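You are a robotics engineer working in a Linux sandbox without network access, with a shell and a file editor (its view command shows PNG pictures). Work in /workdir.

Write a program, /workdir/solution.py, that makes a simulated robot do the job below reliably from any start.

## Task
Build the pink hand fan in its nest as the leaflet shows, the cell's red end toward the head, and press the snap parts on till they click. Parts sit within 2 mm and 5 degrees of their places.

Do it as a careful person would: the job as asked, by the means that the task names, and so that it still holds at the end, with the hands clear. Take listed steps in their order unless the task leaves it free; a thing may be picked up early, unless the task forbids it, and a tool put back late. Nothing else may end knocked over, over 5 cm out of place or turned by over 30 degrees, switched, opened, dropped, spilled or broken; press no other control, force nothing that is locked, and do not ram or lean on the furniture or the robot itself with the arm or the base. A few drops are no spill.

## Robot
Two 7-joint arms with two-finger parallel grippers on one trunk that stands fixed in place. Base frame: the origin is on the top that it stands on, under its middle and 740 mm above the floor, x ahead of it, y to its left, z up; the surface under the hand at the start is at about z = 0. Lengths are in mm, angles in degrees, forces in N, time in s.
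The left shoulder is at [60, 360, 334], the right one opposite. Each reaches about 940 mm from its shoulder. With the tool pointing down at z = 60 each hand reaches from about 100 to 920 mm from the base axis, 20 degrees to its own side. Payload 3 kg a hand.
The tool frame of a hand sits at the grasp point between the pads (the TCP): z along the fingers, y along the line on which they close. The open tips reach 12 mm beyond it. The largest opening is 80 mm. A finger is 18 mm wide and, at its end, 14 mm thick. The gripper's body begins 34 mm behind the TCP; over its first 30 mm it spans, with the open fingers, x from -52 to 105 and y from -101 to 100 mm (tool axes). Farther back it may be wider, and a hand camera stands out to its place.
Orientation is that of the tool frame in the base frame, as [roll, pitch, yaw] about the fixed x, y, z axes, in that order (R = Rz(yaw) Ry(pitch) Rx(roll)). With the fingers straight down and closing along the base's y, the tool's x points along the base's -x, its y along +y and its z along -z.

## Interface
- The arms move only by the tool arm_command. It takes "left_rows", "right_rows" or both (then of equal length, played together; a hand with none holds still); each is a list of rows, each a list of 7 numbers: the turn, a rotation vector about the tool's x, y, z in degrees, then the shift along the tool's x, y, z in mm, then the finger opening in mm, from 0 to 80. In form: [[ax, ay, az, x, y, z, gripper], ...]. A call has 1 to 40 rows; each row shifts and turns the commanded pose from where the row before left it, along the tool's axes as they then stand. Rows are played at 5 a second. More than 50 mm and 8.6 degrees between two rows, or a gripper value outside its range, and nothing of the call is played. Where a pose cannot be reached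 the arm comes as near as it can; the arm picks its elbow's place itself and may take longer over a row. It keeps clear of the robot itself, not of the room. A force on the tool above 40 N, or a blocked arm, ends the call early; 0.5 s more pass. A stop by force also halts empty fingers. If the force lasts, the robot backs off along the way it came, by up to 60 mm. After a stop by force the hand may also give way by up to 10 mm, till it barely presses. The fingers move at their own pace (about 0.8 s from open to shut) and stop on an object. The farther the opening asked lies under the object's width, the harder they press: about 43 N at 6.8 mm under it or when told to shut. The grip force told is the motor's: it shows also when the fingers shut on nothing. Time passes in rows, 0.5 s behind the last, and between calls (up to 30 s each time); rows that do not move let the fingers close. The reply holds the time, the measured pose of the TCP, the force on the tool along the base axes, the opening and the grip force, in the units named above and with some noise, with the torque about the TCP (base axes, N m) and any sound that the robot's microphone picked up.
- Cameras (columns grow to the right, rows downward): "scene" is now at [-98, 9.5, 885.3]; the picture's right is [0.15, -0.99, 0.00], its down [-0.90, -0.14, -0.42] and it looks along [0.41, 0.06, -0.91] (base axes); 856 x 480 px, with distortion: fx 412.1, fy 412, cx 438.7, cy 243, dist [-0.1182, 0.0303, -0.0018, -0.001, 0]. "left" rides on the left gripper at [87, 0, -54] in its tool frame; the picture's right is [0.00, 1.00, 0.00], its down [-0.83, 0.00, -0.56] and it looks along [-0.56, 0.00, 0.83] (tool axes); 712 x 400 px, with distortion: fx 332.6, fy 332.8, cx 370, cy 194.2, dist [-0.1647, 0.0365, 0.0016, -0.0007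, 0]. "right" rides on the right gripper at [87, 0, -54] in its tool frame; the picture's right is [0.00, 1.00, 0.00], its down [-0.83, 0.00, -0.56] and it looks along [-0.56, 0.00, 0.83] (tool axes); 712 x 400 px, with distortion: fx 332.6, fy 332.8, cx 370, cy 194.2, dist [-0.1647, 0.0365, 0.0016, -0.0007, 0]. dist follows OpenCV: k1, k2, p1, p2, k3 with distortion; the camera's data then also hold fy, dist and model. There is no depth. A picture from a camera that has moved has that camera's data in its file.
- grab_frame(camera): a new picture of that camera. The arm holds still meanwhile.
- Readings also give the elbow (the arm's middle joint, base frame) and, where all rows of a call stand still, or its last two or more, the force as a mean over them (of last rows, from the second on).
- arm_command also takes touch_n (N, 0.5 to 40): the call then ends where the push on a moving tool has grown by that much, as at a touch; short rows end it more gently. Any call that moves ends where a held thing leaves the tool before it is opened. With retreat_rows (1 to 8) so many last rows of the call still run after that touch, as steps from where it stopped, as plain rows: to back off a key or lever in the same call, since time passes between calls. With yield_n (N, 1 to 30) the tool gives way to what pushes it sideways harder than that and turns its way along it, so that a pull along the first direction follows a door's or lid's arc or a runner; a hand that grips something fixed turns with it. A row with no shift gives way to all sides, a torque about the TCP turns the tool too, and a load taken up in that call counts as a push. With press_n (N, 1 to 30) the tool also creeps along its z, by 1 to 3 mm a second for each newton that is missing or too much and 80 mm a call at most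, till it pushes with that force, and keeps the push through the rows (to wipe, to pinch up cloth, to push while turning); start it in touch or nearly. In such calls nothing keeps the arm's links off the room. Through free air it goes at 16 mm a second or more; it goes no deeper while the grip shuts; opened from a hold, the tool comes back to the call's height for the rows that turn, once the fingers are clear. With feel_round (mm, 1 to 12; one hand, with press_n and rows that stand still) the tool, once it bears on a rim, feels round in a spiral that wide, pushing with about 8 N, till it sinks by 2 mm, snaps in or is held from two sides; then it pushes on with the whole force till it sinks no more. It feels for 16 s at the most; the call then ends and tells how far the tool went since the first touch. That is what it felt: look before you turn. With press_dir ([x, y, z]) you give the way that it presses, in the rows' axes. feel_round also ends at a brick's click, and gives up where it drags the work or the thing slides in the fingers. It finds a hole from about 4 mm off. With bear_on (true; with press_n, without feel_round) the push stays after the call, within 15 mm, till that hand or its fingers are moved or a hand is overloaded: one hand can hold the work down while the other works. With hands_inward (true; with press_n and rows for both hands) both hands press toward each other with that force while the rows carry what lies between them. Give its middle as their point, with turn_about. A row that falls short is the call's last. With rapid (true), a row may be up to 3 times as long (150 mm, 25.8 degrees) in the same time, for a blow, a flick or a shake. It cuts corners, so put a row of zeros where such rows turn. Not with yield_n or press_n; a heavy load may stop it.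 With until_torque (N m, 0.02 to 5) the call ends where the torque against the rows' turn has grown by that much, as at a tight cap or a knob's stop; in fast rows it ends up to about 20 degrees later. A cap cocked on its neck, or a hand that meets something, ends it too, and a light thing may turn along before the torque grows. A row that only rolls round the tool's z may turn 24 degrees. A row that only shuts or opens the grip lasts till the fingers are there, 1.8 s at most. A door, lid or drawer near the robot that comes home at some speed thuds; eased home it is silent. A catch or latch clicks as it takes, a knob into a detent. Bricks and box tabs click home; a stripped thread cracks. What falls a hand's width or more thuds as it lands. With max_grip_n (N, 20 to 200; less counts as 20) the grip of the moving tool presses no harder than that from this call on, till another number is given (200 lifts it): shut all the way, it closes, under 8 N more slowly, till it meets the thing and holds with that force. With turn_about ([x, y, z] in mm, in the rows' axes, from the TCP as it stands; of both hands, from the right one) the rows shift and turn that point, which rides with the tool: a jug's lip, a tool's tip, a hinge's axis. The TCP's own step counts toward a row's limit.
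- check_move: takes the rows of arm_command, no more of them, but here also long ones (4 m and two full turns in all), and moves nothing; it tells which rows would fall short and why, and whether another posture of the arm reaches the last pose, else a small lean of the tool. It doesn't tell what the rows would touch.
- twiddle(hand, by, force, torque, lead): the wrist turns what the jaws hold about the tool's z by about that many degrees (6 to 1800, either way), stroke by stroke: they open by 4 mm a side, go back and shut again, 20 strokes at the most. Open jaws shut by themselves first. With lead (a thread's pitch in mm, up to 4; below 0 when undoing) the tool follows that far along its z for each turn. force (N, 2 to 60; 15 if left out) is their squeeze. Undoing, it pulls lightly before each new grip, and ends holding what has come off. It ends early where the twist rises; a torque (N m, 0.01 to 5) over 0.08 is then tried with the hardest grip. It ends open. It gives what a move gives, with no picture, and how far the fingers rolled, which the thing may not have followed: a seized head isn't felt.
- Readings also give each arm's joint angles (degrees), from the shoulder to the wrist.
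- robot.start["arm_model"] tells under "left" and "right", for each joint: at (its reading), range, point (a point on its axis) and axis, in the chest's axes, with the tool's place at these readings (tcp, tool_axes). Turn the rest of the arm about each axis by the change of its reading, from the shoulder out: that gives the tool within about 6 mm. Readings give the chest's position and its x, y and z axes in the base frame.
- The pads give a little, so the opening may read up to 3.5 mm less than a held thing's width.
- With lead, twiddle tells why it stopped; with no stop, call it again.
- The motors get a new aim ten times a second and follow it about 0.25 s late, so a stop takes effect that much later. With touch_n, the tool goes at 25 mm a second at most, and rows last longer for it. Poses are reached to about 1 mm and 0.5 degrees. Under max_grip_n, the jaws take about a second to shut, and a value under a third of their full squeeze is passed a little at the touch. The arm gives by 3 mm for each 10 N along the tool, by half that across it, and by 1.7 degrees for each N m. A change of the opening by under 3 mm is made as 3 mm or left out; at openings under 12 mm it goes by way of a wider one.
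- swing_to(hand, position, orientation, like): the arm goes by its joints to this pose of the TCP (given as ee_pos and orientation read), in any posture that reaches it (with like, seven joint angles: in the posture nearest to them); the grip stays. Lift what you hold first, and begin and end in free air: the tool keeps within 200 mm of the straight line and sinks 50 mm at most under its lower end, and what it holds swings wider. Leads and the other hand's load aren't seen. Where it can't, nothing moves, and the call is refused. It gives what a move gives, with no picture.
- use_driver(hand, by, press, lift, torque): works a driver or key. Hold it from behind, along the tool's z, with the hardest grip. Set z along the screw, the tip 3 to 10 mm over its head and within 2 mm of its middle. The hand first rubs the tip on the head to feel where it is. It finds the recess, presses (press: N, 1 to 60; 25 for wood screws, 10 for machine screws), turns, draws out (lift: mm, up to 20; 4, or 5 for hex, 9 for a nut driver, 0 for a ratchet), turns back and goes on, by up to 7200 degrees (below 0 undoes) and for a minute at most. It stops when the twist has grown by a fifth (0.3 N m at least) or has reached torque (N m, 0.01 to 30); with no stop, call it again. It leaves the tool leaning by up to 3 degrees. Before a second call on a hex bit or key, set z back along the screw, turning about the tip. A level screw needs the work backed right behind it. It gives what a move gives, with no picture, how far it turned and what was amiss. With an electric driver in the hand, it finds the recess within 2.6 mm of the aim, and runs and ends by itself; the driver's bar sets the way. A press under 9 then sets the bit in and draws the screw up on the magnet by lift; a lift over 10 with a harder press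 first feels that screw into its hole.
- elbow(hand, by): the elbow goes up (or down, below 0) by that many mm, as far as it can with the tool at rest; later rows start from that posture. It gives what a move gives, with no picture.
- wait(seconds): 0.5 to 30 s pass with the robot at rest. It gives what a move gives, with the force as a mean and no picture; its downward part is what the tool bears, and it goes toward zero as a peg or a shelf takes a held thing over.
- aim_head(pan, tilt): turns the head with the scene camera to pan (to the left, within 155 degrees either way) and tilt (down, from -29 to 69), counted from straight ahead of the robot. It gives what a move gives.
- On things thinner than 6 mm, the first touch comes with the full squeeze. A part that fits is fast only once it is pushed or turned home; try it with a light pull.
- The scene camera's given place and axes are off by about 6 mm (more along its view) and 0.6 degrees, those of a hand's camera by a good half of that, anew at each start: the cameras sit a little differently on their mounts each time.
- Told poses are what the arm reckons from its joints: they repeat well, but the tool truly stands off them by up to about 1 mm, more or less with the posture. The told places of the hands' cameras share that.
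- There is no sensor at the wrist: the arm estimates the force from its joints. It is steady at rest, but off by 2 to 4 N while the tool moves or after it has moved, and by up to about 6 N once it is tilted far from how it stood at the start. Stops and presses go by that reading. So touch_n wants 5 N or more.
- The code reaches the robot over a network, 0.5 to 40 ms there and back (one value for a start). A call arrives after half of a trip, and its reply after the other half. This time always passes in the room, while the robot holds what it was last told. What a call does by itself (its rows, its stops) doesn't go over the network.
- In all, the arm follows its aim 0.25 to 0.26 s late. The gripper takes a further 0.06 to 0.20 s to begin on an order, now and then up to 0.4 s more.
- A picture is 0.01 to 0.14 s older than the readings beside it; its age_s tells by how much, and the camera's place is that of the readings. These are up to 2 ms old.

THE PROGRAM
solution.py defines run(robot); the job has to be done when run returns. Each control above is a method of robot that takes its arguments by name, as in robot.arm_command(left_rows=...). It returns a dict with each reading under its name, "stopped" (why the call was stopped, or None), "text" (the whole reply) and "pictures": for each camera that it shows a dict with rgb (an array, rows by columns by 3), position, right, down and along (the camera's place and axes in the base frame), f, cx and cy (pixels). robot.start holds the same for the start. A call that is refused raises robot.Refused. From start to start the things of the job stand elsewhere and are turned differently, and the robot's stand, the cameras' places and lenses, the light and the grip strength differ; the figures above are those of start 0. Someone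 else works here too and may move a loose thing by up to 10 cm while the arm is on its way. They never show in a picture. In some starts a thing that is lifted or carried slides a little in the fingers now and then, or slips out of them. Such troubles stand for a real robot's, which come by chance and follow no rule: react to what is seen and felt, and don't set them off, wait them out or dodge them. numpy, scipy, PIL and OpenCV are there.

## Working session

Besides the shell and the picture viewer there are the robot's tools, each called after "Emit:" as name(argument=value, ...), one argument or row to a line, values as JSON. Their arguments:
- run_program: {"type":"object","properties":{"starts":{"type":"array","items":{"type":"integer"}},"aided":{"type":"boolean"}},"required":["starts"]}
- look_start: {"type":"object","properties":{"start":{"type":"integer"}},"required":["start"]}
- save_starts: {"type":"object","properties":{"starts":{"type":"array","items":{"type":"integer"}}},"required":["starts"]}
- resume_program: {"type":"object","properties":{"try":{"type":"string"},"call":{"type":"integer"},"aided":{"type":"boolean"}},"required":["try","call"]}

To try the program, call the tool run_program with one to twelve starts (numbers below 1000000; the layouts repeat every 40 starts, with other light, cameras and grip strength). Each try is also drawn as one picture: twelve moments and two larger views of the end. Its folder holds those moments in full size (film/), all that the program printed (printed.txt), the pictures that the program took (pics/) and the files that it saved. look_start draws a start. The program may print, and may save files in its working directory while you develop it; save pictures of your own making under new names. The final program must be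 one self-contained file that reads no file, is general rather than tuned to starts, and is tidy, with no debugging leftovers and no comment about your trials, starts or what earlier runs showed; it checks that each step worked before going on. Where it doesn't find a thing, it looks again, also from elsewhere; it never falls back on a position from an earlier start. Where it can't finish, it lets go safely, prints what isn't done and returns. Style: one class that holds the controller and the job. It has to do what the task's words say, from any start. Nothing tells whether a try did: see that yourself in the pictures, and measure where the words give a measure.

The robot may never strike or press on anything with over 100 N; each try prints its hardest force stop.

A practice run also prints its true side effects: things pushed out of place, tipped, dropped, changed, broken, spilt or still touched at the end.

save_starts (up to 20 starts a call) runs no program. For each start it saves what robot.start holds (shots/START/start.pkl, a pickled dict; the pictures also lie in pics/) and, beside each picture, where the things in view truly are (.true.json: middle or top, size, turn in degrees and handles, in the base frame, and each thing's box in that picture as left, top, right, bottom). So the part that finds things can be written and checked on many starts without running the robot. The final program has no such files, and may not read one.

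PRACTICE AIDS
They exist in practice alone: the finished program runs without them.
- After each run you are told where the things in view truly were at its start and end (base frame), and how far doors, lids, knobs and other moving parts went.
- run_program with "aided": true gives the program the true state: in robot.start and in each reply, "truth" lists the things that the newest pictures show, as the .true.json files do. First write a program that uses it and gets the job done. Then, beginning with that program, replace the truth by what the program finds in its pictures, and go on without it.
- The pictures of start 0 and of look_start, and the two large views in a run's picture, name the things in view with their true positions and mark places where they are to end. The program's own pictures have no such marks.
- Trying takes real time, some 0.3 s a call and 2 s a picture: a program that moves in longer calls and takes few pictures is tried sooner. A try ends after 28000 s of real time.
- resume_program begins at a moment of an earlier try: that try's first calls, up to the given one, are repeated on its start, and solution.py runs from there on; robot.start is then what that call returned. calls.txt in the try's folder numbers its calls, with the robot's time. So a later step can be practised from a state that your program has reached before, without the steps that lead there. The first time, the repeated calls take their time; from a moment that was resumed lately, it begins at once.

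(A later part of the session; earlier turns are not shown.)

```bash
cd /workdir/dev/src; cat 00_head* 10_geom* 20_arm*
```

```text
"""Builds the pink hand fan in its nest.

Lengths are in mm, angles in degrees, forces in N. A pose is a 4 x 4 matrix.
"""
from itertools import product
from types import SimpleNamespace

import cv2
import numpy as np
from numpy.linalg import inv, norm
from scipy.ndimage import gaussian_filter1d
from scipy.sparse.csgraph import dijkstra
from scipy.spatial import ConvexHull
from scipy.spatial.distance import cdist
from scipy.spatial.transform import Rotation


# ---------------------------------------------------------------- geometry

def spin(axis, angle):
    """Rotation matrices about the x (0), y (1) or z (2) axis for an array of angles."""
    angle = np.radians(angle)
    i, j = (axis + 1) % 3, (axis + 2) % 3
    matrix = np.zeros(np.shape(angle) + (3, 3))
    matrix[..., axis, axis] = 1
    matrix[..., i, i] = matrix[..., j, j] = np.cos(angle)
    matrix[..., j, i] = np.sin(angle)
    matrix[..., i, j] = -np.sin(angle)
    return matrix


def pose_of(position, rotation):
    pose = np.eye(4)
    pose[:3, :3], pose[:3, 3] = rotation, position
    return pose


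def shift(x=0.0, y=0.0, z=0.0, yaw=0.0):
    return pose_of((x, y, z), spin(2, yaw))


def turn(axis, angle):
    return pose_of((0, 0, 0), spin(axis, angle))


def nudge(six):
    """The pose for a shift and a rotation vector."""
    return pose_of(six[:3], cv2.Rodrigues(np.radians(six[3:6]))[0])


def turn_vector(pose):
    return Rotation.from_matrix(pose[:3, :3]).as_rotvec(degrees=True)


def placed(pose, points):
    return np.asarray(points, float) @ pose[:3, :3].T + pose[:3, 3]


def yaw_of(pose):
    return np.degrees(np.arctan2(pose[1, 0], pose[0, 0]))


def tilt_of(pose):
    return np.degrees(np.arccos(np.clip(pose[2, 2], -1, 1)))


def wrapped(angle, period=360):
    return (angle + period / 2) % period - period / 2


def unit(vectors):
    return vectors / norm(vectors, axis=-1, keepdims=True)


def circle(radius, x=0.0, y=0.0):
    angles = np.linspace(0, 2 * np.pi, max(16, int(12 + 1.5 * radius)), endpoint=False)
    return np.c_[x + radius * np.cos(angles), y + radius * np.sin(angles)]


def oblong(x0, x1, y0, y1):
    return np.array([[x0, y0], [x1, y0], [x1, y1], [x0, y1]], float)


def sector(inner, outer, start, end):
    angles = np.radians(np.linspace(start, end, 9))
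    arc = np.c_[np.cos(angles), np.sin(angles)]
    return np.r_[outer * arc, inner * arc[::-1]]


# ---------------------------------------------------------------- the arms

SIDES = ("left", "right")
SHOULDER = {"left": np.array([60.0, 360, 334]), "right": np.array([60.0, -360, 334])}
SENSE = {"left": np.array([-1.0, 1, -1, 1, -1, 1, -1]), "right": np.ones(7)}
LINKS = np.array([[0, 0, 0], [0, 0, 0], [82.5, 0, 316], [-82.5, 0, 384], [0, 0, 0], [-88, 0, 0], [0, 0, 207]])
LOWEST = np.array([-164.0, -99, -164, 6, -164, -33, -209])
HIGHEST = np.array([164.0, 99, 164, 174, 164, 179, 119])
PARKED = np.array([0.0, -35, 0, 100, 0, 115, 0])
DOWN = turn(1, 180)         # fingers down, hand camera on the side of -x
TIP = 12.2                  # from the TCP to the fingertips
EYE = np.array([87.0, 0, -54])
GAZE = np.array([-0.562, 0, 0.827])


def link_frames(side, joints):
    """Origin and axes of the seven links and of the tool, for an array of postures."""
    joints = np.asarray(joints, float) * SENSE[side]
    origin, axes, frames = SHOULDER[side] + 0 * joints[..., :3], np.eye(3), []
    for i, link in enumerate(LINKS):
        axes = axes @ spin(2 - i % 2, joints[..., i])
        frames.append((origin, axes))
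        origin = origin + axes @ link
    return frames + [(origin, axes)]


def tool_at(side, joints):
    return pose_of(*link_frames(side, joints)[7])


def postures(side, pose, margin=4.0):
    """All postures that reach a pose, found in closed form for a row of angles of the last joint."""
    q7 = np.arange(LOWEST[6], HIGHEST[6], 2.0) * SENSE[side][6]
    hand = pose[:3, :3] @ spin(2, -q7)
    wrist = pose[:3, 3] - LINKS[6, 2] * pose[:3, 2] - LINKS[5, 0] * hand[:, :, 0]
    back = np.einsum("nji,nj->ni", hand, SHOULDER[side] - wrist)
    upper, lower = norm(LINKS[2]), norm(LINKS[3])
    crook = np.arcsin(LINKS[2, 0] / upper) - np.arcsin(LINKS[3, 0] / lower)
    found = []
    with np.errstate(invalid="ignore"):
        q4 = np.degrees(np.arccos(((back ** 2).sum(1) - upper ** 2 - lower ** 2) / (2 * upper * lower)) + crook)
        span = -(spin(1, -q4) @ LINKS[2] + LINKS[3])
        roll = np.degrees(np.arcsin(-back[:, 1] / span[:, 0]))
    for q5 in (roll, wrapped(180 - roll)):
        q6 = np.arctan2(span[:, 0] * np.cos(np.radians(q5)), span[:, 2]) - np.arctan2(back[:, 0], back[:, 2])
        q6 = wrapped(np.degrees(q6) - 90) + 90
        arm = hand @ spin(1, -q6) @ spin(2, -q5) @ spin(1, -q4)
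        for sign in (1, -1):
            q1 = np.arctan2(sign * arm[:, 1, 2], sign * arm[:, 0, 2])
            q2 = sign * np.arccos(np.clip(arm[:, 2, 2], -1, 1))
            q3 = np.arctan2(sign * arm[:, 2, 1], -sign * arm[:, 2, 0])
            found.append(np.c_[np.degrees(np.c_[q1, q2, q3]), q4, q5, q6, q7] * SENSE[side])
    found = np.concatenate(found)
    return found[((found > LOWEST + margin) & (found < HIGHEST - margin)).all(1)]


def strain(joints):
    """How awkward postures are: near a limit, with the elbow swung aside or with the wrist turned over."""
    room = np.minimum(joints - LOWEST, HIGHEST - joints)
    swivel = np.abs(joints[..., 2]) * (0.3 + np.abs(joints[..., 1]) / 60)
    return 4 * np.clip(12 - room, 0, None).sum(-1) + swivel + 0.5 * np.abs(joints[..., 4])


def balls(xs, ys, zs, radius):
    return np.array([[x, y, z, radius] for x in xs for y in ys for z in zs], float)


def finger_balls(opening):
    """The fingers as balls (x, y, z, radius) in the tool frame."""
    half = opening / 2
    one = np.r_[balls((-6, 0, 6), (half + 3, half + 11), (TIP - 3, 0), 3), balls((-4, 4), (half + 17,), (-14,), 7),
                balls((-4, 4), (half + 30,), (-30,), 9)]
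    return np.r_[one, one * (1, -1, 1, 1)]


HAND_BALLS = np.r_[balls((-14, 14), np.linspace(-90, 90, 11), (-45,), 11), balls((0,), np.linspace(-72, 72, 7), (-72,), 31),
                   balls((-36, 40, 64), (0,), (-54, -80), 20), balls((88,), (-14, 14), (-54, -72), 21),
                   balls((0,), (0,), (-125, -165, -205, -245), 52)]


def arm_balls(side, joints, in_tool):
    """The arm from the elbow on, and the given balls of the tool frame, for an array of postures."""
    frames = link_frames(side, joints)
    elbow, wrist, (tcp, axes) = frames[3][0], frames[5][0], frames[7]
    across = 45 * frames[4][1][..., 1]
    links = [elbow + share * (wrist - elbow) for share in np.linspace(0, 1, 7)] + [wrist + across, wrist - across]
    centres = np.concatenate([np.stack(links, -2), tcp[..., None, :] + in_tool[:, :3] @ axes.swapaxes(-1, -2)], -2)
    return centres, np.r_[85, np.full(8, 65), in_tool[:, 3]]


def clearance(centres, radii, bodies):
    """The gap from each ball to the nearest of some convex bodies, up to 40 mm."""
    gap = np.full(centres.shape[:-1], 40.0)
    reach = np.broadcast_to(radii, gap.shape)
    for body in bodies:
        near = centres[..., 2] - reach < body.corners[:, 2].max() + 40
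        distance = (centres[near] @ body.planes[:, :3].T + body.planes[:, 3]).max(1)
        gap[near] = np.minimum(gap[near], distance - reach[near])
    return gap


def way_stations(side, start, goal):
    """Postures through which an arm may go from one to another: raised ones on the way, and drawn-in ones."""
    stations, ends = [], [tool_at(side, start)[:3, 3], tool_at(side, goal)[:3, 3]]
    for share in (0, 0.25, 0.5, 0.75, 1):
        between = start + share * (goal - start)
        for rise in (0, 40, 100, 220):
            position = ends[0] + share * (ends[1] - ends[0]) + (0, 0, rise)
            found = postures(side, pose_of(position, tool_at(side, between)[:3, :3]))
            if len(found):
                stations.append(found[np.abs(found - between).sum(1).argmin()])
    shapes = [PARKED, PARKED + (0, 0, 0, 25, 0, -35, 0)]
    for radius, height in ((330, 130), (360, 240), (400, 380), (520, 150), (520, 380)):
        found = postures(side, shift(*SHOULDER[side][:2]) @ shift(radius, 0, height) @ DOWN)
        shapes.append(found[strain(found).argmin()])
    for shape in shapes:
        for q1 in (start[0] + start[2], goal[0] + goal[2], (start[0] + start[2] + goal[0] + goal[2]) / 2, 0):
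            stations += [np.r_[np.clip(q1, -150, 150), shape[1:6], q7] for q7 in (start[6], goal[6])]
    return np.array(stations)
```

```bash
cd /workdir/dev/src; cat 80_job*
```

```text
class FanBuilder(FanBuilder):  #JOIN
    # ------------------------------------------------------------ taking and setting down

    def seat_plan(self, side, name, in_hand):
        """The easiest way for an arm to hold a part over its seat: cost, posture and the part's yaw there."""
        bodies, in_tool, options = self.obstacles(name), np.r_[HAND_BALLS, finger_balls(PARTS[name].holds[0].width)], []
        for yaw in PARTS[name].turns:
            goal = self.nest @ self.fan @ PARTS[name].seat @ shift(yaw=yaw) @ inv(in_hand)
            posture, cost = self.posture_for(side, [shift(z=HOVER) @ goal, goal], bodies, in_tool)
            options.append((cost + 0.3 * abs(wrapped(yaw_of(goal @ DOWN) - yaw_of(self.nest))), posture, yaw))
        return min(options, key=lambda option: option[0])

    def grips(self, name, plain):
        """Poses of the tool on a part, each with the width held and how odd it is. Only plain ones serve to fit it."""
        pose, part = self.places[name], PARTS[name]
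        main = part.holds[0]
        if plain:
            for yaw in main.yaws:
                yield pose @ shift(main.x, 0, main.tips, yaw) @ DOWN @ shift(z=-TIP), main.width, 0
            return
        for way in part.holds[name == "cell":]:
            leans = product((0, 12, -12, 22, -22, 36, -36), (0, 10, -10))
            for (pitch, roll), yaw, aside in product(leans, way.yaws, (0, 4, -4) if part.round else (0,)):
                if aside and roll:
                    continue
                point = placed(pose, (way.x, 0, max(way.tips, 9 * abs(np.sin(np.radians(pitch))) + 1.5)))
                tool = shift(*point, yaw_of(pose) + yaw) @ shift(aside) @ DOWN @ turn(1, pitch) @ turn(0, roll) @ shift(z=-TIP)
                odd = 3 * tilt_of(inv(pose) @ tool @ DOWN) + 2 * abs(roll) + abs(way.x - main.x) + 8 * abs(aside)
                yield tool, way.width, odd + 80 * (way.width != main.width) + 40 * (way.tips > main.tips)

    def choose_grip(self, name, for_seat):
        """The best clear and reachable way to take a part, or None."""
        pose, part, others = self.places[name], PARTS[name], self.obstacles(name)
        upright, onward, options = tilt_of(pose) < 3 and pose[2, 3] < 2, {}, []
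        nearest = min(SIDES, key=lambda side: norm(pose[:3, 3] - SHOULDER[side]))
        outward = unit((pose[:3, 3] - SHOULDER[nearest]) * (1, 1, 0))
        for plain in (True, False):
            clear = []
            for (tool, width, odd), slack in product(self.grips(name, plain), (15, 9)):
                hand = np.r_[HAND_BALLS, finger_balls(width + slack)]
                path = np.array([placed(shift(z=rise) @ tool, hand[:, :3]) for rise in (0, 20)])
                gap = self.gaps(path, hand[:, 3], others)
                gap = np.minimum(gap, path[..., 2] - hand[:, 3] + 10 * (hand[:, 2] > -20))
                gap = (gap - 3 * (hand[:, 2] < -20)).min()
                if gap > 1:
                    off = max(0, 10 - clearance(path[1], hand[:, 3], [COLUMNS[nearest]]).min())
                    clear.append((odd + 10 * max(0, 8 - gap) + 2 * (15 - slack) + 6 * off, tool, width, slack, off, hand))
            for cost, tool, width, slack, off, hand in sorted(clear, key=lambda option: option[0]):
                least = min(onward.values(), default=0) if plain else 400
                if options and cost + least * for_seat > min(option.cost for option in options):
                    break
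                hover = shift(*1.3 * off * outward[:2], HOVER) @ tool
                for side in self.nest_for:
                    if (off > 2 and side == nearest) or any(
                            side == other and norm(tool - bad) < 6 and tilt_of(inv(bad) @ tool) < 5
                            and abs(yaw_of(inv(bad) @ tool)) < 10 for other, bad in self.barred):
                        continue
                    posture, effort = self.posture_for(side, [hover, tool], self.obstacles(), hand)
                    if posture is None:
                        continue
                    part_pose = pose
                    if part.round and name not in TURNS:
                        part_pose = pose @ shift(yaw=yaw_of(inv(pose) @ tool @ DOWN))
                    way = side, plain, part.round or (inv(tool) @ pose)[0, 0] > 0
                    if way not in onward:
                        direct = for_seat and plain and upright
                        onward[way] = min(400, self.seat_plan(side, name, inv(tool) @ part_pose)[0]) if direct else 400
                    stretch = max(0, norm((tool[:3, 3] - SHOULDER[side])[:2]) - 620)
                    options.append(SimpleNamespace(
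                        side=side, tool=tool, hover=hover, part=part_pose, posture=posture, width=width,
                        opening=width + slack, direct=onward[way] < 400,
                        cost=cost + effort + 0.5 * stretch + onward[way] * for_seat))
            if options and min(option.cost for option in options) < 250 + 400 * for_seat:
                break
        return min(options, key=lambda option: option.cost, default=None)

    def look_down_on(self, name):
        """A view of a part from well above, with whichever hand gets there."""
        point = self.places[name][:3, 3]
        for distance in (200, 280):
            for side in sorted(self.nest_for, key=lambda side: abs(norm((point - SHOULDER[side])[:2]) - 450)):
                view = self.view_from(side, point, distance, range(0, 360, 45))
                if view:
                    return view
        return None

    def hover_over(self, name, for_seat):
        """Finds a part, measures it from close by and returns the grip over which a hand then stands, or None."""
        measured, blocked = False, 0
        for _ in range(12):
            if name not in self.places and not self.search(name):
                return None
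            grip = self.choose_grip(name, for_seat)
            if grip is None:
                blocked += 1
                view = self.look_down_on(name) if blocked < 4 else None
                if view is None:
                    return None
            else:
                way = inv(self.tool(grip.side)) @ grip.hover
                close = (norm(way[:3, 3]) < 15 and norm(turn_vector(way)) < 20
                         and np.abs(self.joints(grip.side) - grip.posture).max() < 30)
                self.set_fingers(grip.side, grip.opening)
                if measured and close and self.can_glide(grip.side, grip.tool):
                    grip.view = view
                    return grip
                if (measured and close) or not (self.take_turn(grip.side) and self.travel(grip.side, grip.posture)):
                    self.barred.append((grip.side, grip.tool))
                    continue
                view = self.snap(grip.side)
            measured = self.examine(view, name)
        return None

    def note_loose(self):
        """Enters the part that leaves the hand as lying below it."""
        pose = self.tool(self.held.side) @ self.held.pose
        self.places[self.held.name] = shift(*pose[:2, 3], 0, yaw_of(pose))
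        self.held = None

    def holds(self):
        """Whether the fingers still stand at the held part's width."""
        if self.held and abs(self.state[self.held.side + "_grip_width"] - self.held.width + 1) > 4:
            self.note_loose()
        return self.held is not None

    def take(self, name, grip):
        """Goes down on a part, grips and lifts it, and tells whether it is in the hand."""
        side = grip.side
        if all(self.glide(side, shift(z=rise) @ grip.tool, step, touch_n=8) for rise, step in ((32, 5), (6, 5))):
            self.glide(side, grip.tool, 2, touch_n=8)
        if norm(self.tool(side)[:3, 3] - grip.tool[:3, 3]) < 3:
            self.set_fingers(side, 0)
            in_hand = inv(self.tool(side)) @ grip.part
            in_hand[1, 3] -= placed(in_hand, placed(inv(grip.part) @ grip.tool, (0, 0, TIP)))[1]
            self.held = SimpleNamespace(side=side, name=name, pose=in_hand, width=grip.width)
        if self.holds():
            del self.places[name]
            if grip.direct:
                self.measure_grip(grip, self.snap(side))
        else:
            self.set_fingers(side, grip.opening)
            self.barred.append((side, grip.tool))
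        for goal in (shift(z=32) @ grip.tool, grip.hover):
            self.glide(side, goal, 10)
        return self.holds()

    def measure_grip(self, grip, view):
        """Measures how a part sits in the fingers, from the views of it before and after they shut."""
        held, tool = self.held, self.tool(grip.side)
        before, after, stood = inv(grip.view.pose) @ tool, inv(view.pose) @ tool, inv(tool) @ grip.part

        def poses_for(numbers):
            x, y, z, yaw, y_before, yaw_before = numbers
            return [before @ shift(x, y_before, z, yaw_before) @ stood, after @ shift(x, y, z, yaw) @ held.pose]

        turning = 0.6 if held.name in TURNS else 0.01
        numbers, share, _ = fit_edges([grip.view, view], MODELS[held.name], poses_for,
                                      [1.5, 0.3, 0.8, turning, 0.5, turning], (8, 5, 3, 2.5))
        if share > 0.55:
            held.pose = shift(*numbers[:4]) @ held.pose
        held.view, held.gripped = view, held.pose

    def follow_slide(self, view):
        """Finds how the held part has slid between the pads since it was gripped; False if that can't be told."""
        held, camera = self.held, inv(self.mount[self.held.side])
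        model, best, scores = posed(camera @ held.gripped, MODELS[held.name]), np.zeros(3), []
        for reach, step in ((0, 1), ((9, 12, 0), 0.6), ((1.5, 1.5, 6), 0.75), ((0.5, 0.5, 1), 0.25)):
            tries = best + list(product(*(np.arange(-far, far + 0.01, step) for far in np.broadcast_to(reach, 3))))
            slides = [shift(x, 0, z + TIP - 4) @ turn(1, pitch) @ shift(z=4 - TIP) for x, z, pitch in tries]
            merit = follow(held.view, view, model, camera @ slides @ inv(camera)) - np.abs(tries) @ (0.012, 0.004, 0.01)
            best, slide = tries[merit.argmax()], slides[merit.argmax()]
            scores.append(merit.max())
        slid = scores[-1] > scores[0] + 0.07
        held.pose = slide @ held.gripped if slid else held.gripped
        return scores[-1] > 0.3 and not (slid and (abs(best[0]) > 4 or abs(best[2]) > 3))

    def lower(self, side, goal, overshoot, shy=np.eye(4)):
        """Lowers the hand toward a pose and a little beyond until it touches; returns how far above the pose it is."""
        self.glide(side, shy @ shift(z=35) @ goal)
        for pose, step in ((shy @ shift(z=21), 4), (shift(z=17), 2), (shift(z=11), 3), (shift(z=-overshoot), 1.5)):
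            if not self.glide(side, pose @ goal, step, touch_n=7):
                break
        return self.tool(side)[2, 3] - goal[2, 3]

    def let_go(self, side, slack=9):
        """Opens the fingers a little and draws the hand up."""
        self.set_fingers(side, self.state[side + "_grip_width"] + slack)
        self.held = None
        self.glide(side, shift(z=HOVER) @ self.tool(side), 12)

    def put_aside(self):
        """Stands the held part on a free spot from which it is easily taken again; False if it is lost on the way."""
        side, name, bodies = self.held.side, self.held.name, [*self.obstacles(), *COLUMNS.values()]
        spots = placed(self.nest, [(x, y, 0) for x in range(-300, 100, 25) for y in range(-400, 401, 25)])
        reach = np.array([norm((spots - SHOULDER[arm])[:, :2], axis=1) for arm in self.nest_for])
        serves = [norm((placed(self.nest, (-60, 0, 0)) - SHOULDER[arm])[:2]) < 720 for arm in self.nest_for]
        awkward = np.maximum(np.abs(reach[serves] - 480) - 140, 0).min(0, initial=500)
        cramped = np.maximum(240 - cdist(spots[:, :2], [(0, 0), *(SHOULDER[arm][:2] for arm in SIDES)]).min(1), 0)
        cost = 0.2 * norm(spots - self.tool(side)[:3, 3], axis=1) + 2 * awkward + 2 * cramped
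        main = PARTS[name].holds[0]
        grip = shift(main.x)
        outline = np.concatenate([body.corners[::2] for body in posed(inv(grip), MODELS[name])])
        around = np.r_[np.c_[outline, np.full(len(outline), 14)], HAND_BALLS @ DOWN + (0, 0, main.tips + TIP, 8),
                       finger_balls(main.width + 16) @ DOWN + (0, 0, main.tips + TIP, 14)]
        roomy = self.gaps(spots + (0, 0, 5), 35.0, bodies) > 0
        options = []
        for i in np.flatnonzero(roomy)[np.argsort(cost[roomy])]:
            if len(options) > 12 and cost[i] > min(option[0] for option in options):
                break
            for yaw in yaw_of(self.nest) + np.arange(0, 360, 45):
                pose = shift(*spots[i], yaw)
                if self.gaps(placed(pose, around[:, :3]), around[:, 3], bodies).min() > 0:
                    goal = pose @ inv(grip) @ inv(self.held.pose)
                    posture, effort = self.posture_for(side, [shift(z=HOVER) @ goal, goal], bodies, self.tool_balls(side))
                    if posture is not None:
                        options.append((cost[i] + effort, posture, goal))
        for _, posture, goal in sorted(options, key=lambda option: option[0])[:8]:
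            arrived = self.travel(side, posture)
            if not self.holds():
                return False
            if arrived and self.can_glide(side, goal):
                self.lower(side, goal, 8)
                kept = self.holds()
                if kept:
                    self.note_loose()
                self.let_go(side, 14)
                return kept
        raise RuntimeError(f"there is no room to set the {name} down")

    # ------------------------------------------------------------ fitting the parts

    def fit_fan(self, view):
        """The pose of the back shell, which has some play in the nest, or of its place there, as a hand's view shows it."""
        fan = [body for name in self.built for body in posed(PARTS[name].seat, MODELS[name])]
        covers, nest = [solid(body.corners) for body in fan], self.nest_for[view.camera]
        fit = fit_pose([view], NEST + posed(self.fan, covers), nest, [1.2, 1.2, 0.6, 0.02, 0.02, 0.2], (8, 5, 3, 2.5))
        nest = fit.pose if fit.share > 0.6 and fit.count > 40 else nest
        if fan:
            shell = len(MODELS["back shell"])
            blocks = posed(shift(z=-PLATE), [solid(body.corners) for body in NEST])
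            fit = fit_pose([view], blocks + fan[:shell] + covers[shell:], nest @ shift(z=PLATE),
                           [0.5, 0.8, 0.02, 0.01, 0.01, 0.4], (4, 2.5, 2.5))
            self.fan = inv(nest) @ fit.pose if fit.share > 0.6 else shift(z=PLATE)
        return nest @ self.fan

    def press(self, side, limit, lowest, rest):
        """Pushes down, harder by steps, until it clicks, the push reaches a limit or the tool sinks to a height."""
        for _ in range(16):
            self.call("arm_command", **{side + "_rows": [[0, 0, 0, 0, 0, 1.2, self.opening[side]]]})
            if self.clicked or self.force(side)[2] - rest > limit or self.tool(side)[2, 3] < lowest:
                break
        slack = max(0.0, self.force(side)[2] - rest) / 3.2
        self.call("arm_command", **{side + "_rows": [[0, 0, 0, 0, 0, -slack, self.opening[side]]]})

    def seat(self, yaw, feel):
        """Measures the held part and its seat from above and lowers the one into the other.

        Returns the tool's pose for the seated part, or None with the hand raised again.
        """
        side, name, part = self.held.side, self.held.name, PARTS[self.held.name]
        above, view = self.tool(side), self.snap(side)
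        if not self.holds() or not self.follow_slide(view):
            return None
        view.covers = view.covers + posed(inv(self.mount[side]) @ self.held.pose, MODELS[name])
        fan = self.fit_fan(view)
        goal = fan @ part.seat @ shift(yaw=yaw) @ inv(self.held.pose)
        if not self.can_glide(side, goal):
            return None
        height = self.lower(side, goal, 3, shift(*-part.shy * fan[:3, 0]))
        if feel and part.snaps + 2 < height < part.snaps + 10 and self.holds():
            self.call("arm_command", **{side + "_rows": [[0] * 7] * 3}, press_n=8, feel_round=3)
            height = self.tool(side)[2, 3] - goal[2, 3]
        if height < part.snaps + 2 and self.holds():
            return goal
        self.glide(side, shift(z=20) @ self.tool(side), 5)
        self.glide(side, above, 10)
        return None

    def insert(self):
        """Brings the held part to its seat, presses it home and lets go of it. Tells whether that worked."""
        side, name, part = self.held.side, self.held.name, PARTS[self.held.name]
        _, posture, yaw = self.seat_plan(side, name, self.held.pose)
        if posture is None or not self.travel(side, posture):
            return False
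        self.clicked, rest, goal = False, self.force(side)[2], None
        for feel in (False, False, True):
            if goal is None and self.holds():
                goal = self.seat(yaw, feel)
        if goal is None:
            return False
        top = pose_of(placed(goal @ self.held.pose, (0, 0, part.thumb[0] + TIP)), goal[:3, :3])
        self.press(side, 28 if part.snaps else 15, goal[2, 3] - 1.5, rest)
        self.let_go(side)
        if part.snaps and not self.clicked:
            self.set_fingers(side, part.thumb[1])
            self.lower(side, top, 1)
            self.press(side, 33, top[2, 3] - 3, rest)
            self.glide(side, shift(z=HOVER) @ goal, 12)
        self.built.append(name)
        return True

    def move_aside(self, name, only_if_askew=False):
        """Moves a part to a free spot of the mat and tells whether it now lies there."""
        for _ in range(5):
            grip = self.hover_over(name, False)
            if grip is None:
                return False
            if only_if_askew and tilt_of(grip.part) < 3 and grip.part[2, 3] < 2:
                return True
            if self.take(name, grip) and self.put_aside():
                return True
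        return False

    def boxed_in(self, name):
        """Whether the fan, once it is built up to a part, will keep the hands from that part."""
        built, self.built = self.built, list(PARTS)[:list(PARTS).index(name)]
        places, self.places = self.places, {name: self.places[name]}
        grip = self.choose_grip(name, False)
        self.built, self.places = built, places
        return grip is None or grip.cost > 250

    def clear_the_way(self):
        """Moves the parts aside that lie on the nest, on or against other things, or too near the fan to come."""
        for name, part in PARTS.items():
            if name not in self.places:
                continue
            corners = np.concatenate([body.corners for body in posed(self.places[name], MODELS[name])]) * (1, 1, 0)
            gap = clearance(corners, 0.0, posed(self.nest @ shift(z=-5), NEST[:1])).min()
            if gap < 39 and name != "back shell" and self.boxed_in(name):
                self.move_aside(name)
            elif part.rides or gap < -4:
                self.move_aside(name, only_if_askew=True)

    def install(self, name):
        """Takes a part and fits it, over again where something goes amiss."""
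        moved = {name, "cell rest"}
        for _ in range(9):
            grip = self.hover_over(name, True)
            if grip is None:
                apart = {other: norm((pose - self.places.get(name, np.inf))[:2, 3]) for other, pose in self.places.items()}
                neighbour = min(set(apart) - moved, key=apart.get, default=None)
                if neighbour is None or apart[neighbour] > 150:
                    raise RuntimeError(f"the {name} was not found or can't be reached")
                moved.add(neighbour)
                self.move_aside(neighbour)
            elif self.take(name, grip) and grip.direct and self.insert():
                return
            if self.holds():
                self.put_aside()
        raise RuntimeError(f"the {name} would not go into its place")

    def build(self):
        """Does the whole job, and says what is left where it can't."""
        try:
            self.get_bearings()
            for side in SIDES:
                self.calibrate(side)
            self.survey()
            self.clear_the_way()
            for name in PARTS:
                self.install(name)
            print("The fan is built.")
        except (RuntimeError, self.robot.Refused) as trouble:
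            print(f"Stopped: {trouble}. Not fitted: {', '.join(name for name in PARTS if name not in self.built)}.")
        if self.holds():
            self.set_down()
        for side in SIDES:
            self.park(side)

    def set_down(self):
        """Lets go of the held part on a free spot or, failing that, on whatever lies below the hand."""
        try:
            self.put_aside()
        except (RuntimeError, self.robot.Refused):
            side = self.held.side
            self.glide(side, shift(z=-150) @ self.tool(side), 4, touch_n=7)
            self.let_go(side)


def run(robot):
    FanBuilder(robot).build()
```

```bash
cd /workdir/dev/src; cat 40_parts* 60_class*
```

```text
# ---------------------------------------------------------------- the nest and the parts

PLATE = 10.0        # top of the nest's plate
NEST = [prism(oblong(-188, 68, -68, 68), 0, PLATE, "pale", "top"),
        prism(oblong(-177, -168.6, -12, 12), PLATE, 17, "dark", "top bottom"),
        *(prism(oblong(-158, -140, y, y + 9.3), PLATE, 17, "dark", "top bottom") for y in (17.7, -27)),
        *(prism(sector(48.7, 57, a - 20, a + 20), PLATE, 17, "dark", "top bottom") for a in (0, 115, -115)),
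        *(prism(circle(4, x, y), PLATE, 11, "dark", "top bottom") for x in (-178, 58) for y in (58, -58))]
BLADE = np.array([(11.5, -5.9), (25.4, -11.6), (36.9, -11.5), (40.5, -4.6), (40.3, 8.7), (36.2, 13.4), (11.7, 3.5)])


def dot(outline, height, tint):
    """A flat mark or a hole in a top face."""
    return prism(outline, height, height + 0.02, tint, "top bottom")


# Each model has its origin at its underside and, where it has a direction, +x toward the fan's head.
MODELS = {
    "back shell": [prism(circle(48), 0, 14, "pink"), prism(circle(45.5), 14, 17.2, "pink", "top"),
                   prism(oblong(-168.2, -44, -17.1, 17.1), 0, 9.7, "pink", "top bottom"),
                   prism(oblong(-92.5, -89.6, -6, 6), 9.7, 18.7, "red", "top sides")],
    "motor": [prism(circle(12), 0, 13), prism(circle(11.7), 13, 14, "pale", "top crease"), dot(circle(9.75), 14, "dark"),
              dot(circle(7.1), 14.02, "light"), prism(circle(3.55), 14.04, 18, "yellow"), prism(circle(1.5), 18, 25)],
    "clamp ring": [prism(circle(16.7), 0, 10, "black", "top crease"), dot(circle(7.75), 10, "dark")],
    "rotor": [prism(circle(12.5), 0, 14, "yellow", "top crease"),
              *(prism(BLADE, -0.5, 0.5, "yellow", "top bottom", shift(z=4.1, yaw=a) @ turn(0, 16.5))
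                for a in range(38, 360, 60))],
    "front guard": [prism(circle(48.1), 0.3, 23.1, "light", "top bottom sides crease"),
                    prism(circle(13.85), 24, 32, "pale", "top crease")],
    "badge": [prism(circle(17.2), 0, 10.2, "yellow", "top crease")],
    "cell": [prism(circle(9), -32, 22.3, "blue", pose=shift(z=9) @ turn(1, 90)),
             prism(circle(9), 22.3, 32, "red", pose=shift(z=9) @ turn(1, 90))],
    "switch board": [prism(oblong(-20, 12, -12, 12), 0, 1.6, "green", "top bottom"),
                     prism(oblong(-6, 6, -6, 6), 1.6, 9.3, "black"), prism(circle(3), 9.3, 18.8, "light", "top sides"),
                     prism(oblong(-18, -12.4, -3, 3), 1.6, 2.6, "black", "top bottom")],
    "handle shell": [prism(oblong(-59.3, 59.3, -17.1, 17.1), 0, 17.4, "pink"), dot(circle(4.5, 40.5), 17.4, "dark")],
    "push button": [prism(circle(7.5), 0.4, 8, "light", "bottom sides"), prism(circle(7.15), 8, 9, "light", "top")],
}


def patch(colours, outline, bottom, top):
    return colours, np.array([[*corner, z] for z in (bottom, top) for corner in outline])


# What each thing looks like: patches of colour, painted in turn. A patch without a colour may have any.
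LOOKS = {
    "nest": [patch("white grey black pink gold brass", oblong(-188, 68, -68, 68), 0, PLATE)],
    "cell rest": [patch("grey white", oblong(-50, 50, -45, 45), 0, 5)],
    "back shell": [patch("pink red", oblong(-168, -44, -17, 17), 0, 11), patch("pink", circle(48), 0, 18),
                   patch("pink grey black", circle(41), 17, 18)],
    "motor": [patch("", circle(12), 0, 14), patch("grey black brass white", circle(11.5), 13, 14),
              patch("grey black brass", circle(10), 13, 14), patch("", circle(7), 14, 15),
              patch("brass gold yellow", circle(4), 14, 17)],
    "clamp ring": [patch("black", circle(17), 0, 10), patch("mat black", circle(9), 9, 10)],
    "rotor": [("yellow gold brass", body.corners) for body in MODELS["rotor"]],
    "front guard": [patch("white grey", circle(48), 0, 23), patch("white grey black", circle(44), 22, 23),
                    patch("white", circle(14), 24, 32)],
    "badge": [patch("", circle(18), 0, 10), patch("gold brass", circle(17.5), 9, 10)],
    "cell": [("blue", MODELS["cell"][0].corners), ("red pink", MODELS["cell"][1].corners)],
    "switch board": [patch("green", oblong(-20, 12, -12, 12), 0, 1.6), patch("black green grey", oblong(-6, 6, -6, 6), 2, 9),
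                     patch("white grey", circle(2.5), 10, 19)],
    "handle shell": [patch("pink", oblong(-59.5, 59.5, -17, 17), 0, 17)],
    "push button": [patch("white grey", circle(7.5), 0, 9), patch("white", circle(6), 8, 9)],
}
# After what turn a thing looks the same again, and in what steps it is sought.
TURNS = {"nest": (360, 10), "cell rest": (180, 10), "back shell": (360, 8), "rotor": (60, 10), "cell": (360, 15),
         "switch board": (360, 20), "handle shell": (180, 10)}


def tent(margin):
    """The leaflet, with its origin under the middle of its lower edge."""
    return np.array([[x, y, z] for y in (-210 - margin, 210 + margin)
                     for x, z in ((-margin, 0), (193, 0), (92 - margin, 266 + margin), (104, 266 + margin))], float)


LOOKS["leaflet"] = [("", tent(0)), (" ".join(("white", "grey", "black", "pink", "gold", "brass", "yellow")),
                                    np.array([[x, y, z] for y in (-210, 210) for x, z in ((0, 0), (14, 40))], float))]
CELL_REST = [prism(oblong(-50, 50, -45, 45), 0, 5, "pale", "top"), prism(oblong(-45, 45, -30, 30), 5, 18)]


def level(outline, height):
    return np.c_[outline, np.full(len(outline), height)]


FOOT = np.r_[circle(72)[::6], [(4, 96), (4, -96), (-150, 72), (-150, -72)]]
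ARM_BASE = [solid(np.r_[level(FOOT, 0), level(FOOT, 8), level(circle(58)[::5], 142), level(oblong(-140, 0, -55, 55), 100)]),
            solid(np.r_[level(circle(58)[::5], 142), level(oblong(-55, 55, -130, 130), 290),
                        level(oblong(-55, 55, -130, 130), 395)])]
ROBOT_BODY = [prism(circle(54), 0, 47), prism(oblong(-30, 68, -29, 29), 47, 93),
              prism(circle(21), 0, 860, pose=shift(z=60) @ turn(1, -6.5)),
              *(body for side in SIDES for body in posed(shift(*SHOULDER[side][:2]), ARM_BASE))]
# The controller lets no swing end with a hand inside these.
COLUMNS = {side: solid(np.r_[level(circle(98, *SHOULDER[side][:2])[::5], 0), level(circle(98, *SHOULDER[side][:2])[::5], 400)])
           for side in SIDES}


ANY, ACROSS, LENGTHWISE = range(0, 360, 20), (0, 180), (90, 270)


def hold(width, tips, x=0, yaws=ACROSS):
    """A way to hold a part: the width between the pads, the height of the fingertips and their place along it."""
    return SimpleNamespace(width=width, tips=tips, x=x, yaws=yaws)


def part(seat, least, holds, turns=(0,), snaps=0, thumb=(0, 0), rides=False, shy=0):
    """How a part is handled.

    seat: x and z of its place in the back shell. turns: the yaws at which it may go there.
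    least: the lowest colour score worth a closer look. rides: whether it is apt to lie on other things.
    holds: the first one serves to fit it, the others only to get it out of a tight spot.
    snaps: how far it stands proud of its seat before it clicks in, if it does.
    thumb: height of its top and the opening of the fingers that press on it.
    shy: how far from the fan's head it keeps while it comes down past it.
    """
    return SimpleNamespace(seat=shift(seat[0], 0, seat[1]), least=least, holds=holds, turns=turns, round=len(turns) > 1,
                           snaps=snaps, thumb=thumb, rides=rides, shy=shy)


# In the order of the leaflet.
PARTS = {
    "back shell": part((0, 0), 0.4, [hold(34.3, 1.5, x) for x in (-66, -90, -115)]),
    "motor": part((0, 3), 0.5, [hold(24, 6.8, yaws=ANY)], turns=ANY),
    "clamp ring": part((0, 9), 0.52, [hold(34, 1.5, yaws=ANY)], turns=ANY, snaps=1.5, thumb=(10, 14)),
    "rotor": part((0, 20), 0.55, [hold(25, 8.3, yaws=ANY)], turns=range(0, 360, 60), snaps=1.5, thumb=(14, 0)),
    "front guard": part((0, 14), 0.53, [hold(28, 24.8, yaws=ANY)], turns=ANY, snaps=1.5, thumb=(32, 0)),
    "badge": part((0, 38), 0.68, [hold(36, 2, yaws=ANY)], turns=ANY, snaps=1.5, thumb=(10, 0)),
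    "cell": part((-125.5, 4.6), 0.42, [hold(18, 6.5), *(hold(18, 4, x) for x in (0, 16, -16)),
                                       *(hold(65, tips, yaws=LENGTHWISE) for tips in (4, 11.5))],
                 snaps=5.2, thumb=(18, 0), rides=True),
    "switch board": part((-68, 14), 0.3, [hold(12, 3), hold(12, 3, yaws=LENGTHWISE), hold(6, 11.5, yaws=ANY)], rides=True),
    "handle shell": part((-108.5, 10.2), 0.55, [hold(34, tips, x) for tips in (4, 11.5) for x in (0, 25, -25)],
                         snaps=1.5, thumb=(17, 0), shy=2.5),
    "push button": part((-68, 28), 0.5, [hold(15, 2, yaws=ANY)], turns=ACROSS, snaps=1.5, thumb=(9, 0)),
}
MODELS["cell rest"] = CELL_REST
HOVER = 50.0        # how far above a grip or a seat the hand stops to look

# ---------------------------------------------------------------- the controller and the job

class FanBuilder:
    """Drives the two arms and builds the fan."""

    def __init__(self, robot):
        self.robot = robot
        self.state = dict(robot.start)
        self.opening = {side: 80.0 for side in SIDES}
        self.aim = {}               # where a hand is commanded to be, as far as that is known
        self.mount = {side: inv(self.tool(side)) @ told_pose(robot.start["pictures"][side]) for side in SIDES}
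        self.mount["scene"] = np.eye(4)
        self.gains = {camera: np.ones(3) for camera in self.mount}
        self.nest = None            # pose of the nest
        self.nest_for = {}          # pose of the nest as each arm with a calibrated camera reckons it
        self.fan = shift(z=PLATE)   # pose of the back shell in the nest
        self.room = ROBOT_BODY      # bodies that stay where they are
        self.leaflet = None
        self.flat = np.zeros(MAP_SHAPE, bool)
        self.clutter = None         # distance from each map cell to anything that is not known to be flat
        self.places = {}            # pose of each part that lies loose
        self.misled = []            # names and places that did not stand a closer look
        self.built = []             # names of the parts that sit in the fan
        self.barred = []            # sides and tool poses of grips that did not work
        self.clicked = False
        self.held = None            # side, name and pose in the tool of the part in a hand

    # ------------------------------------------------------------ readings and short moves

    def call(self, control, **arguments):
        reply = getattr(self.robot, control)(**arguments)
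        self.state.update(reply)
        if control not in ("wait", "grab_frame"):
            self.aim = {}
        self.clicked |= any(word in str(reply.get("heard")) for word in ("snap", "click"))
        return reply

    def tool(self, side):
        rotation = Rotation.from_euler("xyz", self.state[side + "_orientation"], degrees=True)
        return pose_of(self.state[side + "_ee_pos"], rotation.as_matrix())

    def joints(self, side):
        return np.array(self.state[side + "_joint angles"], float)

    def force(self, side):
        return np.array(self.state[side + "_force"], float)

    def rows_to(self, side, goal, step):
        """Rows that lead straight to a goal, step mm at a time."""
        way = inv(self.aim.get(side, self.tool(side))) @ goal
        rotation = turn_vector(way)
        count = int(np.clip(np.ceil(max(norm(way[:3, 3]) / step, norm(rotation) / 6)), 1, 38))
        return [[*(rotation / count).tolist(), *(way[:3, 3] @ nudge(np.r_[0, 0, 0, rotation * i / count])[:3, :3]
                                                 / count).tolist(), self.opening[side]] for i in range(count)]

    def glide(self, side, goal, step=20.0, **options):
        """Moves a hand in a straight line and tells whether it got there."""
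        for _ in range(3):
            reply = self.call("arm_command", **{side + "_rows": self.rows_to(side, goal, step)}, **options)
            if options or "left the tool" not in str(reply["stopped"]):
                break
        miss = inv(goal) @ self.tool(side)
        if not reply["stopped"] and norm(miss[:3, 3]) < 2:
            self.aim[side] = goal @ nudge(0.35 * np.r_[miss[:3, 3], turn_vector(miss)])
        return not reply["stopped"] and norm(miss[:3, 3]) < 4

    def can_glide(self, side, goal):
        return "fall short" not in self.robot.check_move(**{side + "_rows": self.rows_to(side, goal, 20.0)})["text"]

    def set_fingers(self, side, opening):
        self.opening[side] = float(opening)
        return self.call("arm_command", **{side + "_rows": [[0, 0, 0, 0, 0, 0, self.opening[side]]]})

    # ------------------------------------------------------------ long moves

    def tool_balls(self, side):
        """The hand, its fingers and what it holds, as balls in the tool frame."""
        if not self.held or self.held.side != side:
            return np.r_[HAND_BALLS, finger_balls(self.opening[side])]
        corners = np.concatenate([body.corners[::3] for body in posed(self.held.pose, MODELS[self.held.name])])
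        fingers = finger_balls(self.state[side + "_grip_width"])
        return np.r_[HAND_BALLS, fingers, np.c_[corners, np.ones(len(corners))]]

    def obstacles(self, without=None):
        return self.room + self.known_bodies(without)

    def known_bodies(self, without=None):
        """The nest, the fan as far as it is built, and the loose things."""
        bodies = posed(self.nest, self.station()) if self.nest is not None else []
        return bodies + [body for name, pose in self.places.items() if name != without
                         for body in posed(pose, MODELS[name])]

    def station(self):
        """The nest and what is built in it, in the nest's frame."""
        return NEST + [body for name in self.built for body in posed(self.fan @ PARTS[name].seat, MODELS[name])]

    def gaps(self, centres, radii, bodies):
        """The gap from each ball to the bodies and to what stands, unknown, on the table."""
        gap = clearance(centres, radii, bodies)
        if self.clutter is not None:
            row, column = map_cells(centres)
            gap = np.minimum(gap, np.hypot(self.clutter[row, column], np.maximum(centres[..., 2] - CLUTTER, 0)) - radii)
        return gap

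    def posture_for(self, side, poses, bodies, in_tool):
        """The easiest clear posture for the first pose from which rows reach the others, and its cost."""
        found = postures(side, poses[0], 3)
        cost = strain(found) + 0.15 * np.abs(found - self.joints(side)).sum(1)
        for pose in poses[1:]:
            others = postures(side, pose, 3)
            if not len(found) or not len(others):
                return None, np.inf
            apart = cdist(found, others)
            cost += np.where(apart.min(1) < 35, 0.5 * strain(others[apart.argmin(1)]), np.inf)
        order = np.argsort(cost)[:40]
        clear = self.gaps(*arm_balls(side, found[order], in_tool), [*bodies, *COLUMNS.values()]).min(1, initial=40) > 8
        order = order[clear & np.isfinite(cost[order])]
        return (found[order[0]], cost[order[0]]) if len(order) else (None, np.inf)

    def swing_is_clear(self, side, start, goal, bodies, in_tool):
        """Whether the joints can go evenly from one posture to another without the arm meeting anything."""
        share = np.linspace(0, 1, 5 + int(np.abs(goal - start).max() / 2.5))[:, None]
        path = start + share * (goal - start)
        tcp, axes = link_frames(side, path)[7]
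        if norm(tcp - tcp[0] - share * (tcp[-1] - tcp[0]), axis=1).max() > 170:
            return False
        if tcp[:, 2].min() < min(tcp[0, 2], tcp[-1, 2]) - 35 or (self.held and axes[:, 2, 2].max() > -0.65):
            return False
        centres, radii = arm_balls(side, path, in_tool)
        gap = np.minimum(self.gaps(centres, radii, bodies), centres[..., 2] - radii).min(1)
        near_ends = np.minimum(gap[0] + 0.1 * norm(tcp - tcp[0], axis=1), gap[-1] + 0.1 * norm(tcp - tcp[-1], axis=1))
        return (gap > np.minimum(18, near_ends - 3)).all()

    def route(self, side, goal, refused):
        """The quickest row of clear swings to a posture, or None."""
        start, bodies, in_tool = self.joints(side), [*self.obstacles(), *COLUMNS.values()], self.tool_balls(side)
        stations = way_stations(side, start, goal)
        stations = stations[self.gaps(*arm_balls(side, stations, in_tool), bodies).min(1) > 18]
        nodes = np.r_[[start, goal], stations]
        cost = 40 + cdist(nodes, nodes)
        if self.held:
            cost += 0.5 * link_frames(side, nodes)[7][0][:, 2]
        for first, second in refused:
            cost[np.ix_(norm(nodes - first, axis=1) < 8, norm(nodes - second, axis=1) < 8)] = np.inf
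        checked = set()
        for _ in range(800):
            before = dijkstra(cost, indices=0, return_predecessors=True)[1]
            if before[1] < 0:
                break
            path = [1]
            while path[0]:
                path.insert(0, before[path[0]])
            for leg in zip(path, path[1:]):
                if leg not in checked and not self.swing_is_clear(side, *nodes[list(leg)], bodies, in_tool):
                    cost[leg] = np.inf
                    break
                checked.add(leg)
            else:
                return nodes[path[1:]]
        return None

    def travel(self, side, goal):
        """Takes an arm to a posture and tells whether it got there."""
        refused = []
        for _ in range(6):
            hopeless = sum(np.array_equal(station, goal) for _, station in refused) > 2
            path = None if hopeless else self.route(side, goal, refused)
            if path is None:
                return False
            for station in path:
                pose = tool_at(side, station)
                angles = Rotation.from_matrix(pose[:3, :3]).as_euler("xyz", degrees=True)
                try:
                    reply = self.call("swing_to", hand=side, position=pose[:3, 3].tolist(),
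                                      orientation=angles.tolist(), like=station.tolist())
                except self.robot.Refused:
                    refused.append((self.joints(side), station))
                    break
                if reply["stopped"]:
                    if "left the tool" not in reply["stopped"]:
                        return False
                    if self.held:
                        self.note_loose()
                        return False
                    break
            else:
                return True
        return False

    def park(self, side):
        """Folds an arm up, out of the other's way and out of the scene camera's view."""
        return np.abs(self.joints(side) - PARKED).max() < 12 or self.travel(side, PARKED)

    def take_turn(self, side):
        """Parks the other arm."""
        if not self.park(SIDES[1 - SIDES.index(side)]):
            raise RuntimeError("an arm finds no way to its parking place")
        return True

    # ------------------------------------------------------------ pictures

    def snap(self, camera):
        """Takes a picture and returns it as a view."""
        if camera in SIDES:
            self.call("wait", seconds=0.5)
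        return self.view_of(camera, self.call("grab_frame", camera=camera)["pictures"][camera])

    def view_of(self, camera, picture):
        """A picture in even colours, with its camera's pose and lens and with the bodies that cover part of it."""
        rgb = (picture["rgb"] * self.gains[camera]).astype(np.float32)
        mat = rgb[::4, ::4][is_mat(rgb[::4, ::4])]
        if len(mat) > 500:
            rgb *= np.float32(PALETTE["mat"][0][1] / np.median(mat[:, 1]))
        carrier = self.tool(camera) if camera in SIDES else told_pose(picture)
        view = SimpleNamespace(camera=camera, pose=carrier @ self.mount[camera], rgb=rgb,
                               focal=np.array([picture["f"], picture["fy"]]), dist=picture["dist"],
                               centre=np.array([picture["cx"], picture["cy"]]), covers=[])
        if camera in SIDES:
            view.covers = posed(inv(self.mount[camera]), finger_bodies(self.state[camera + "_grip_width"]))
        return view
```

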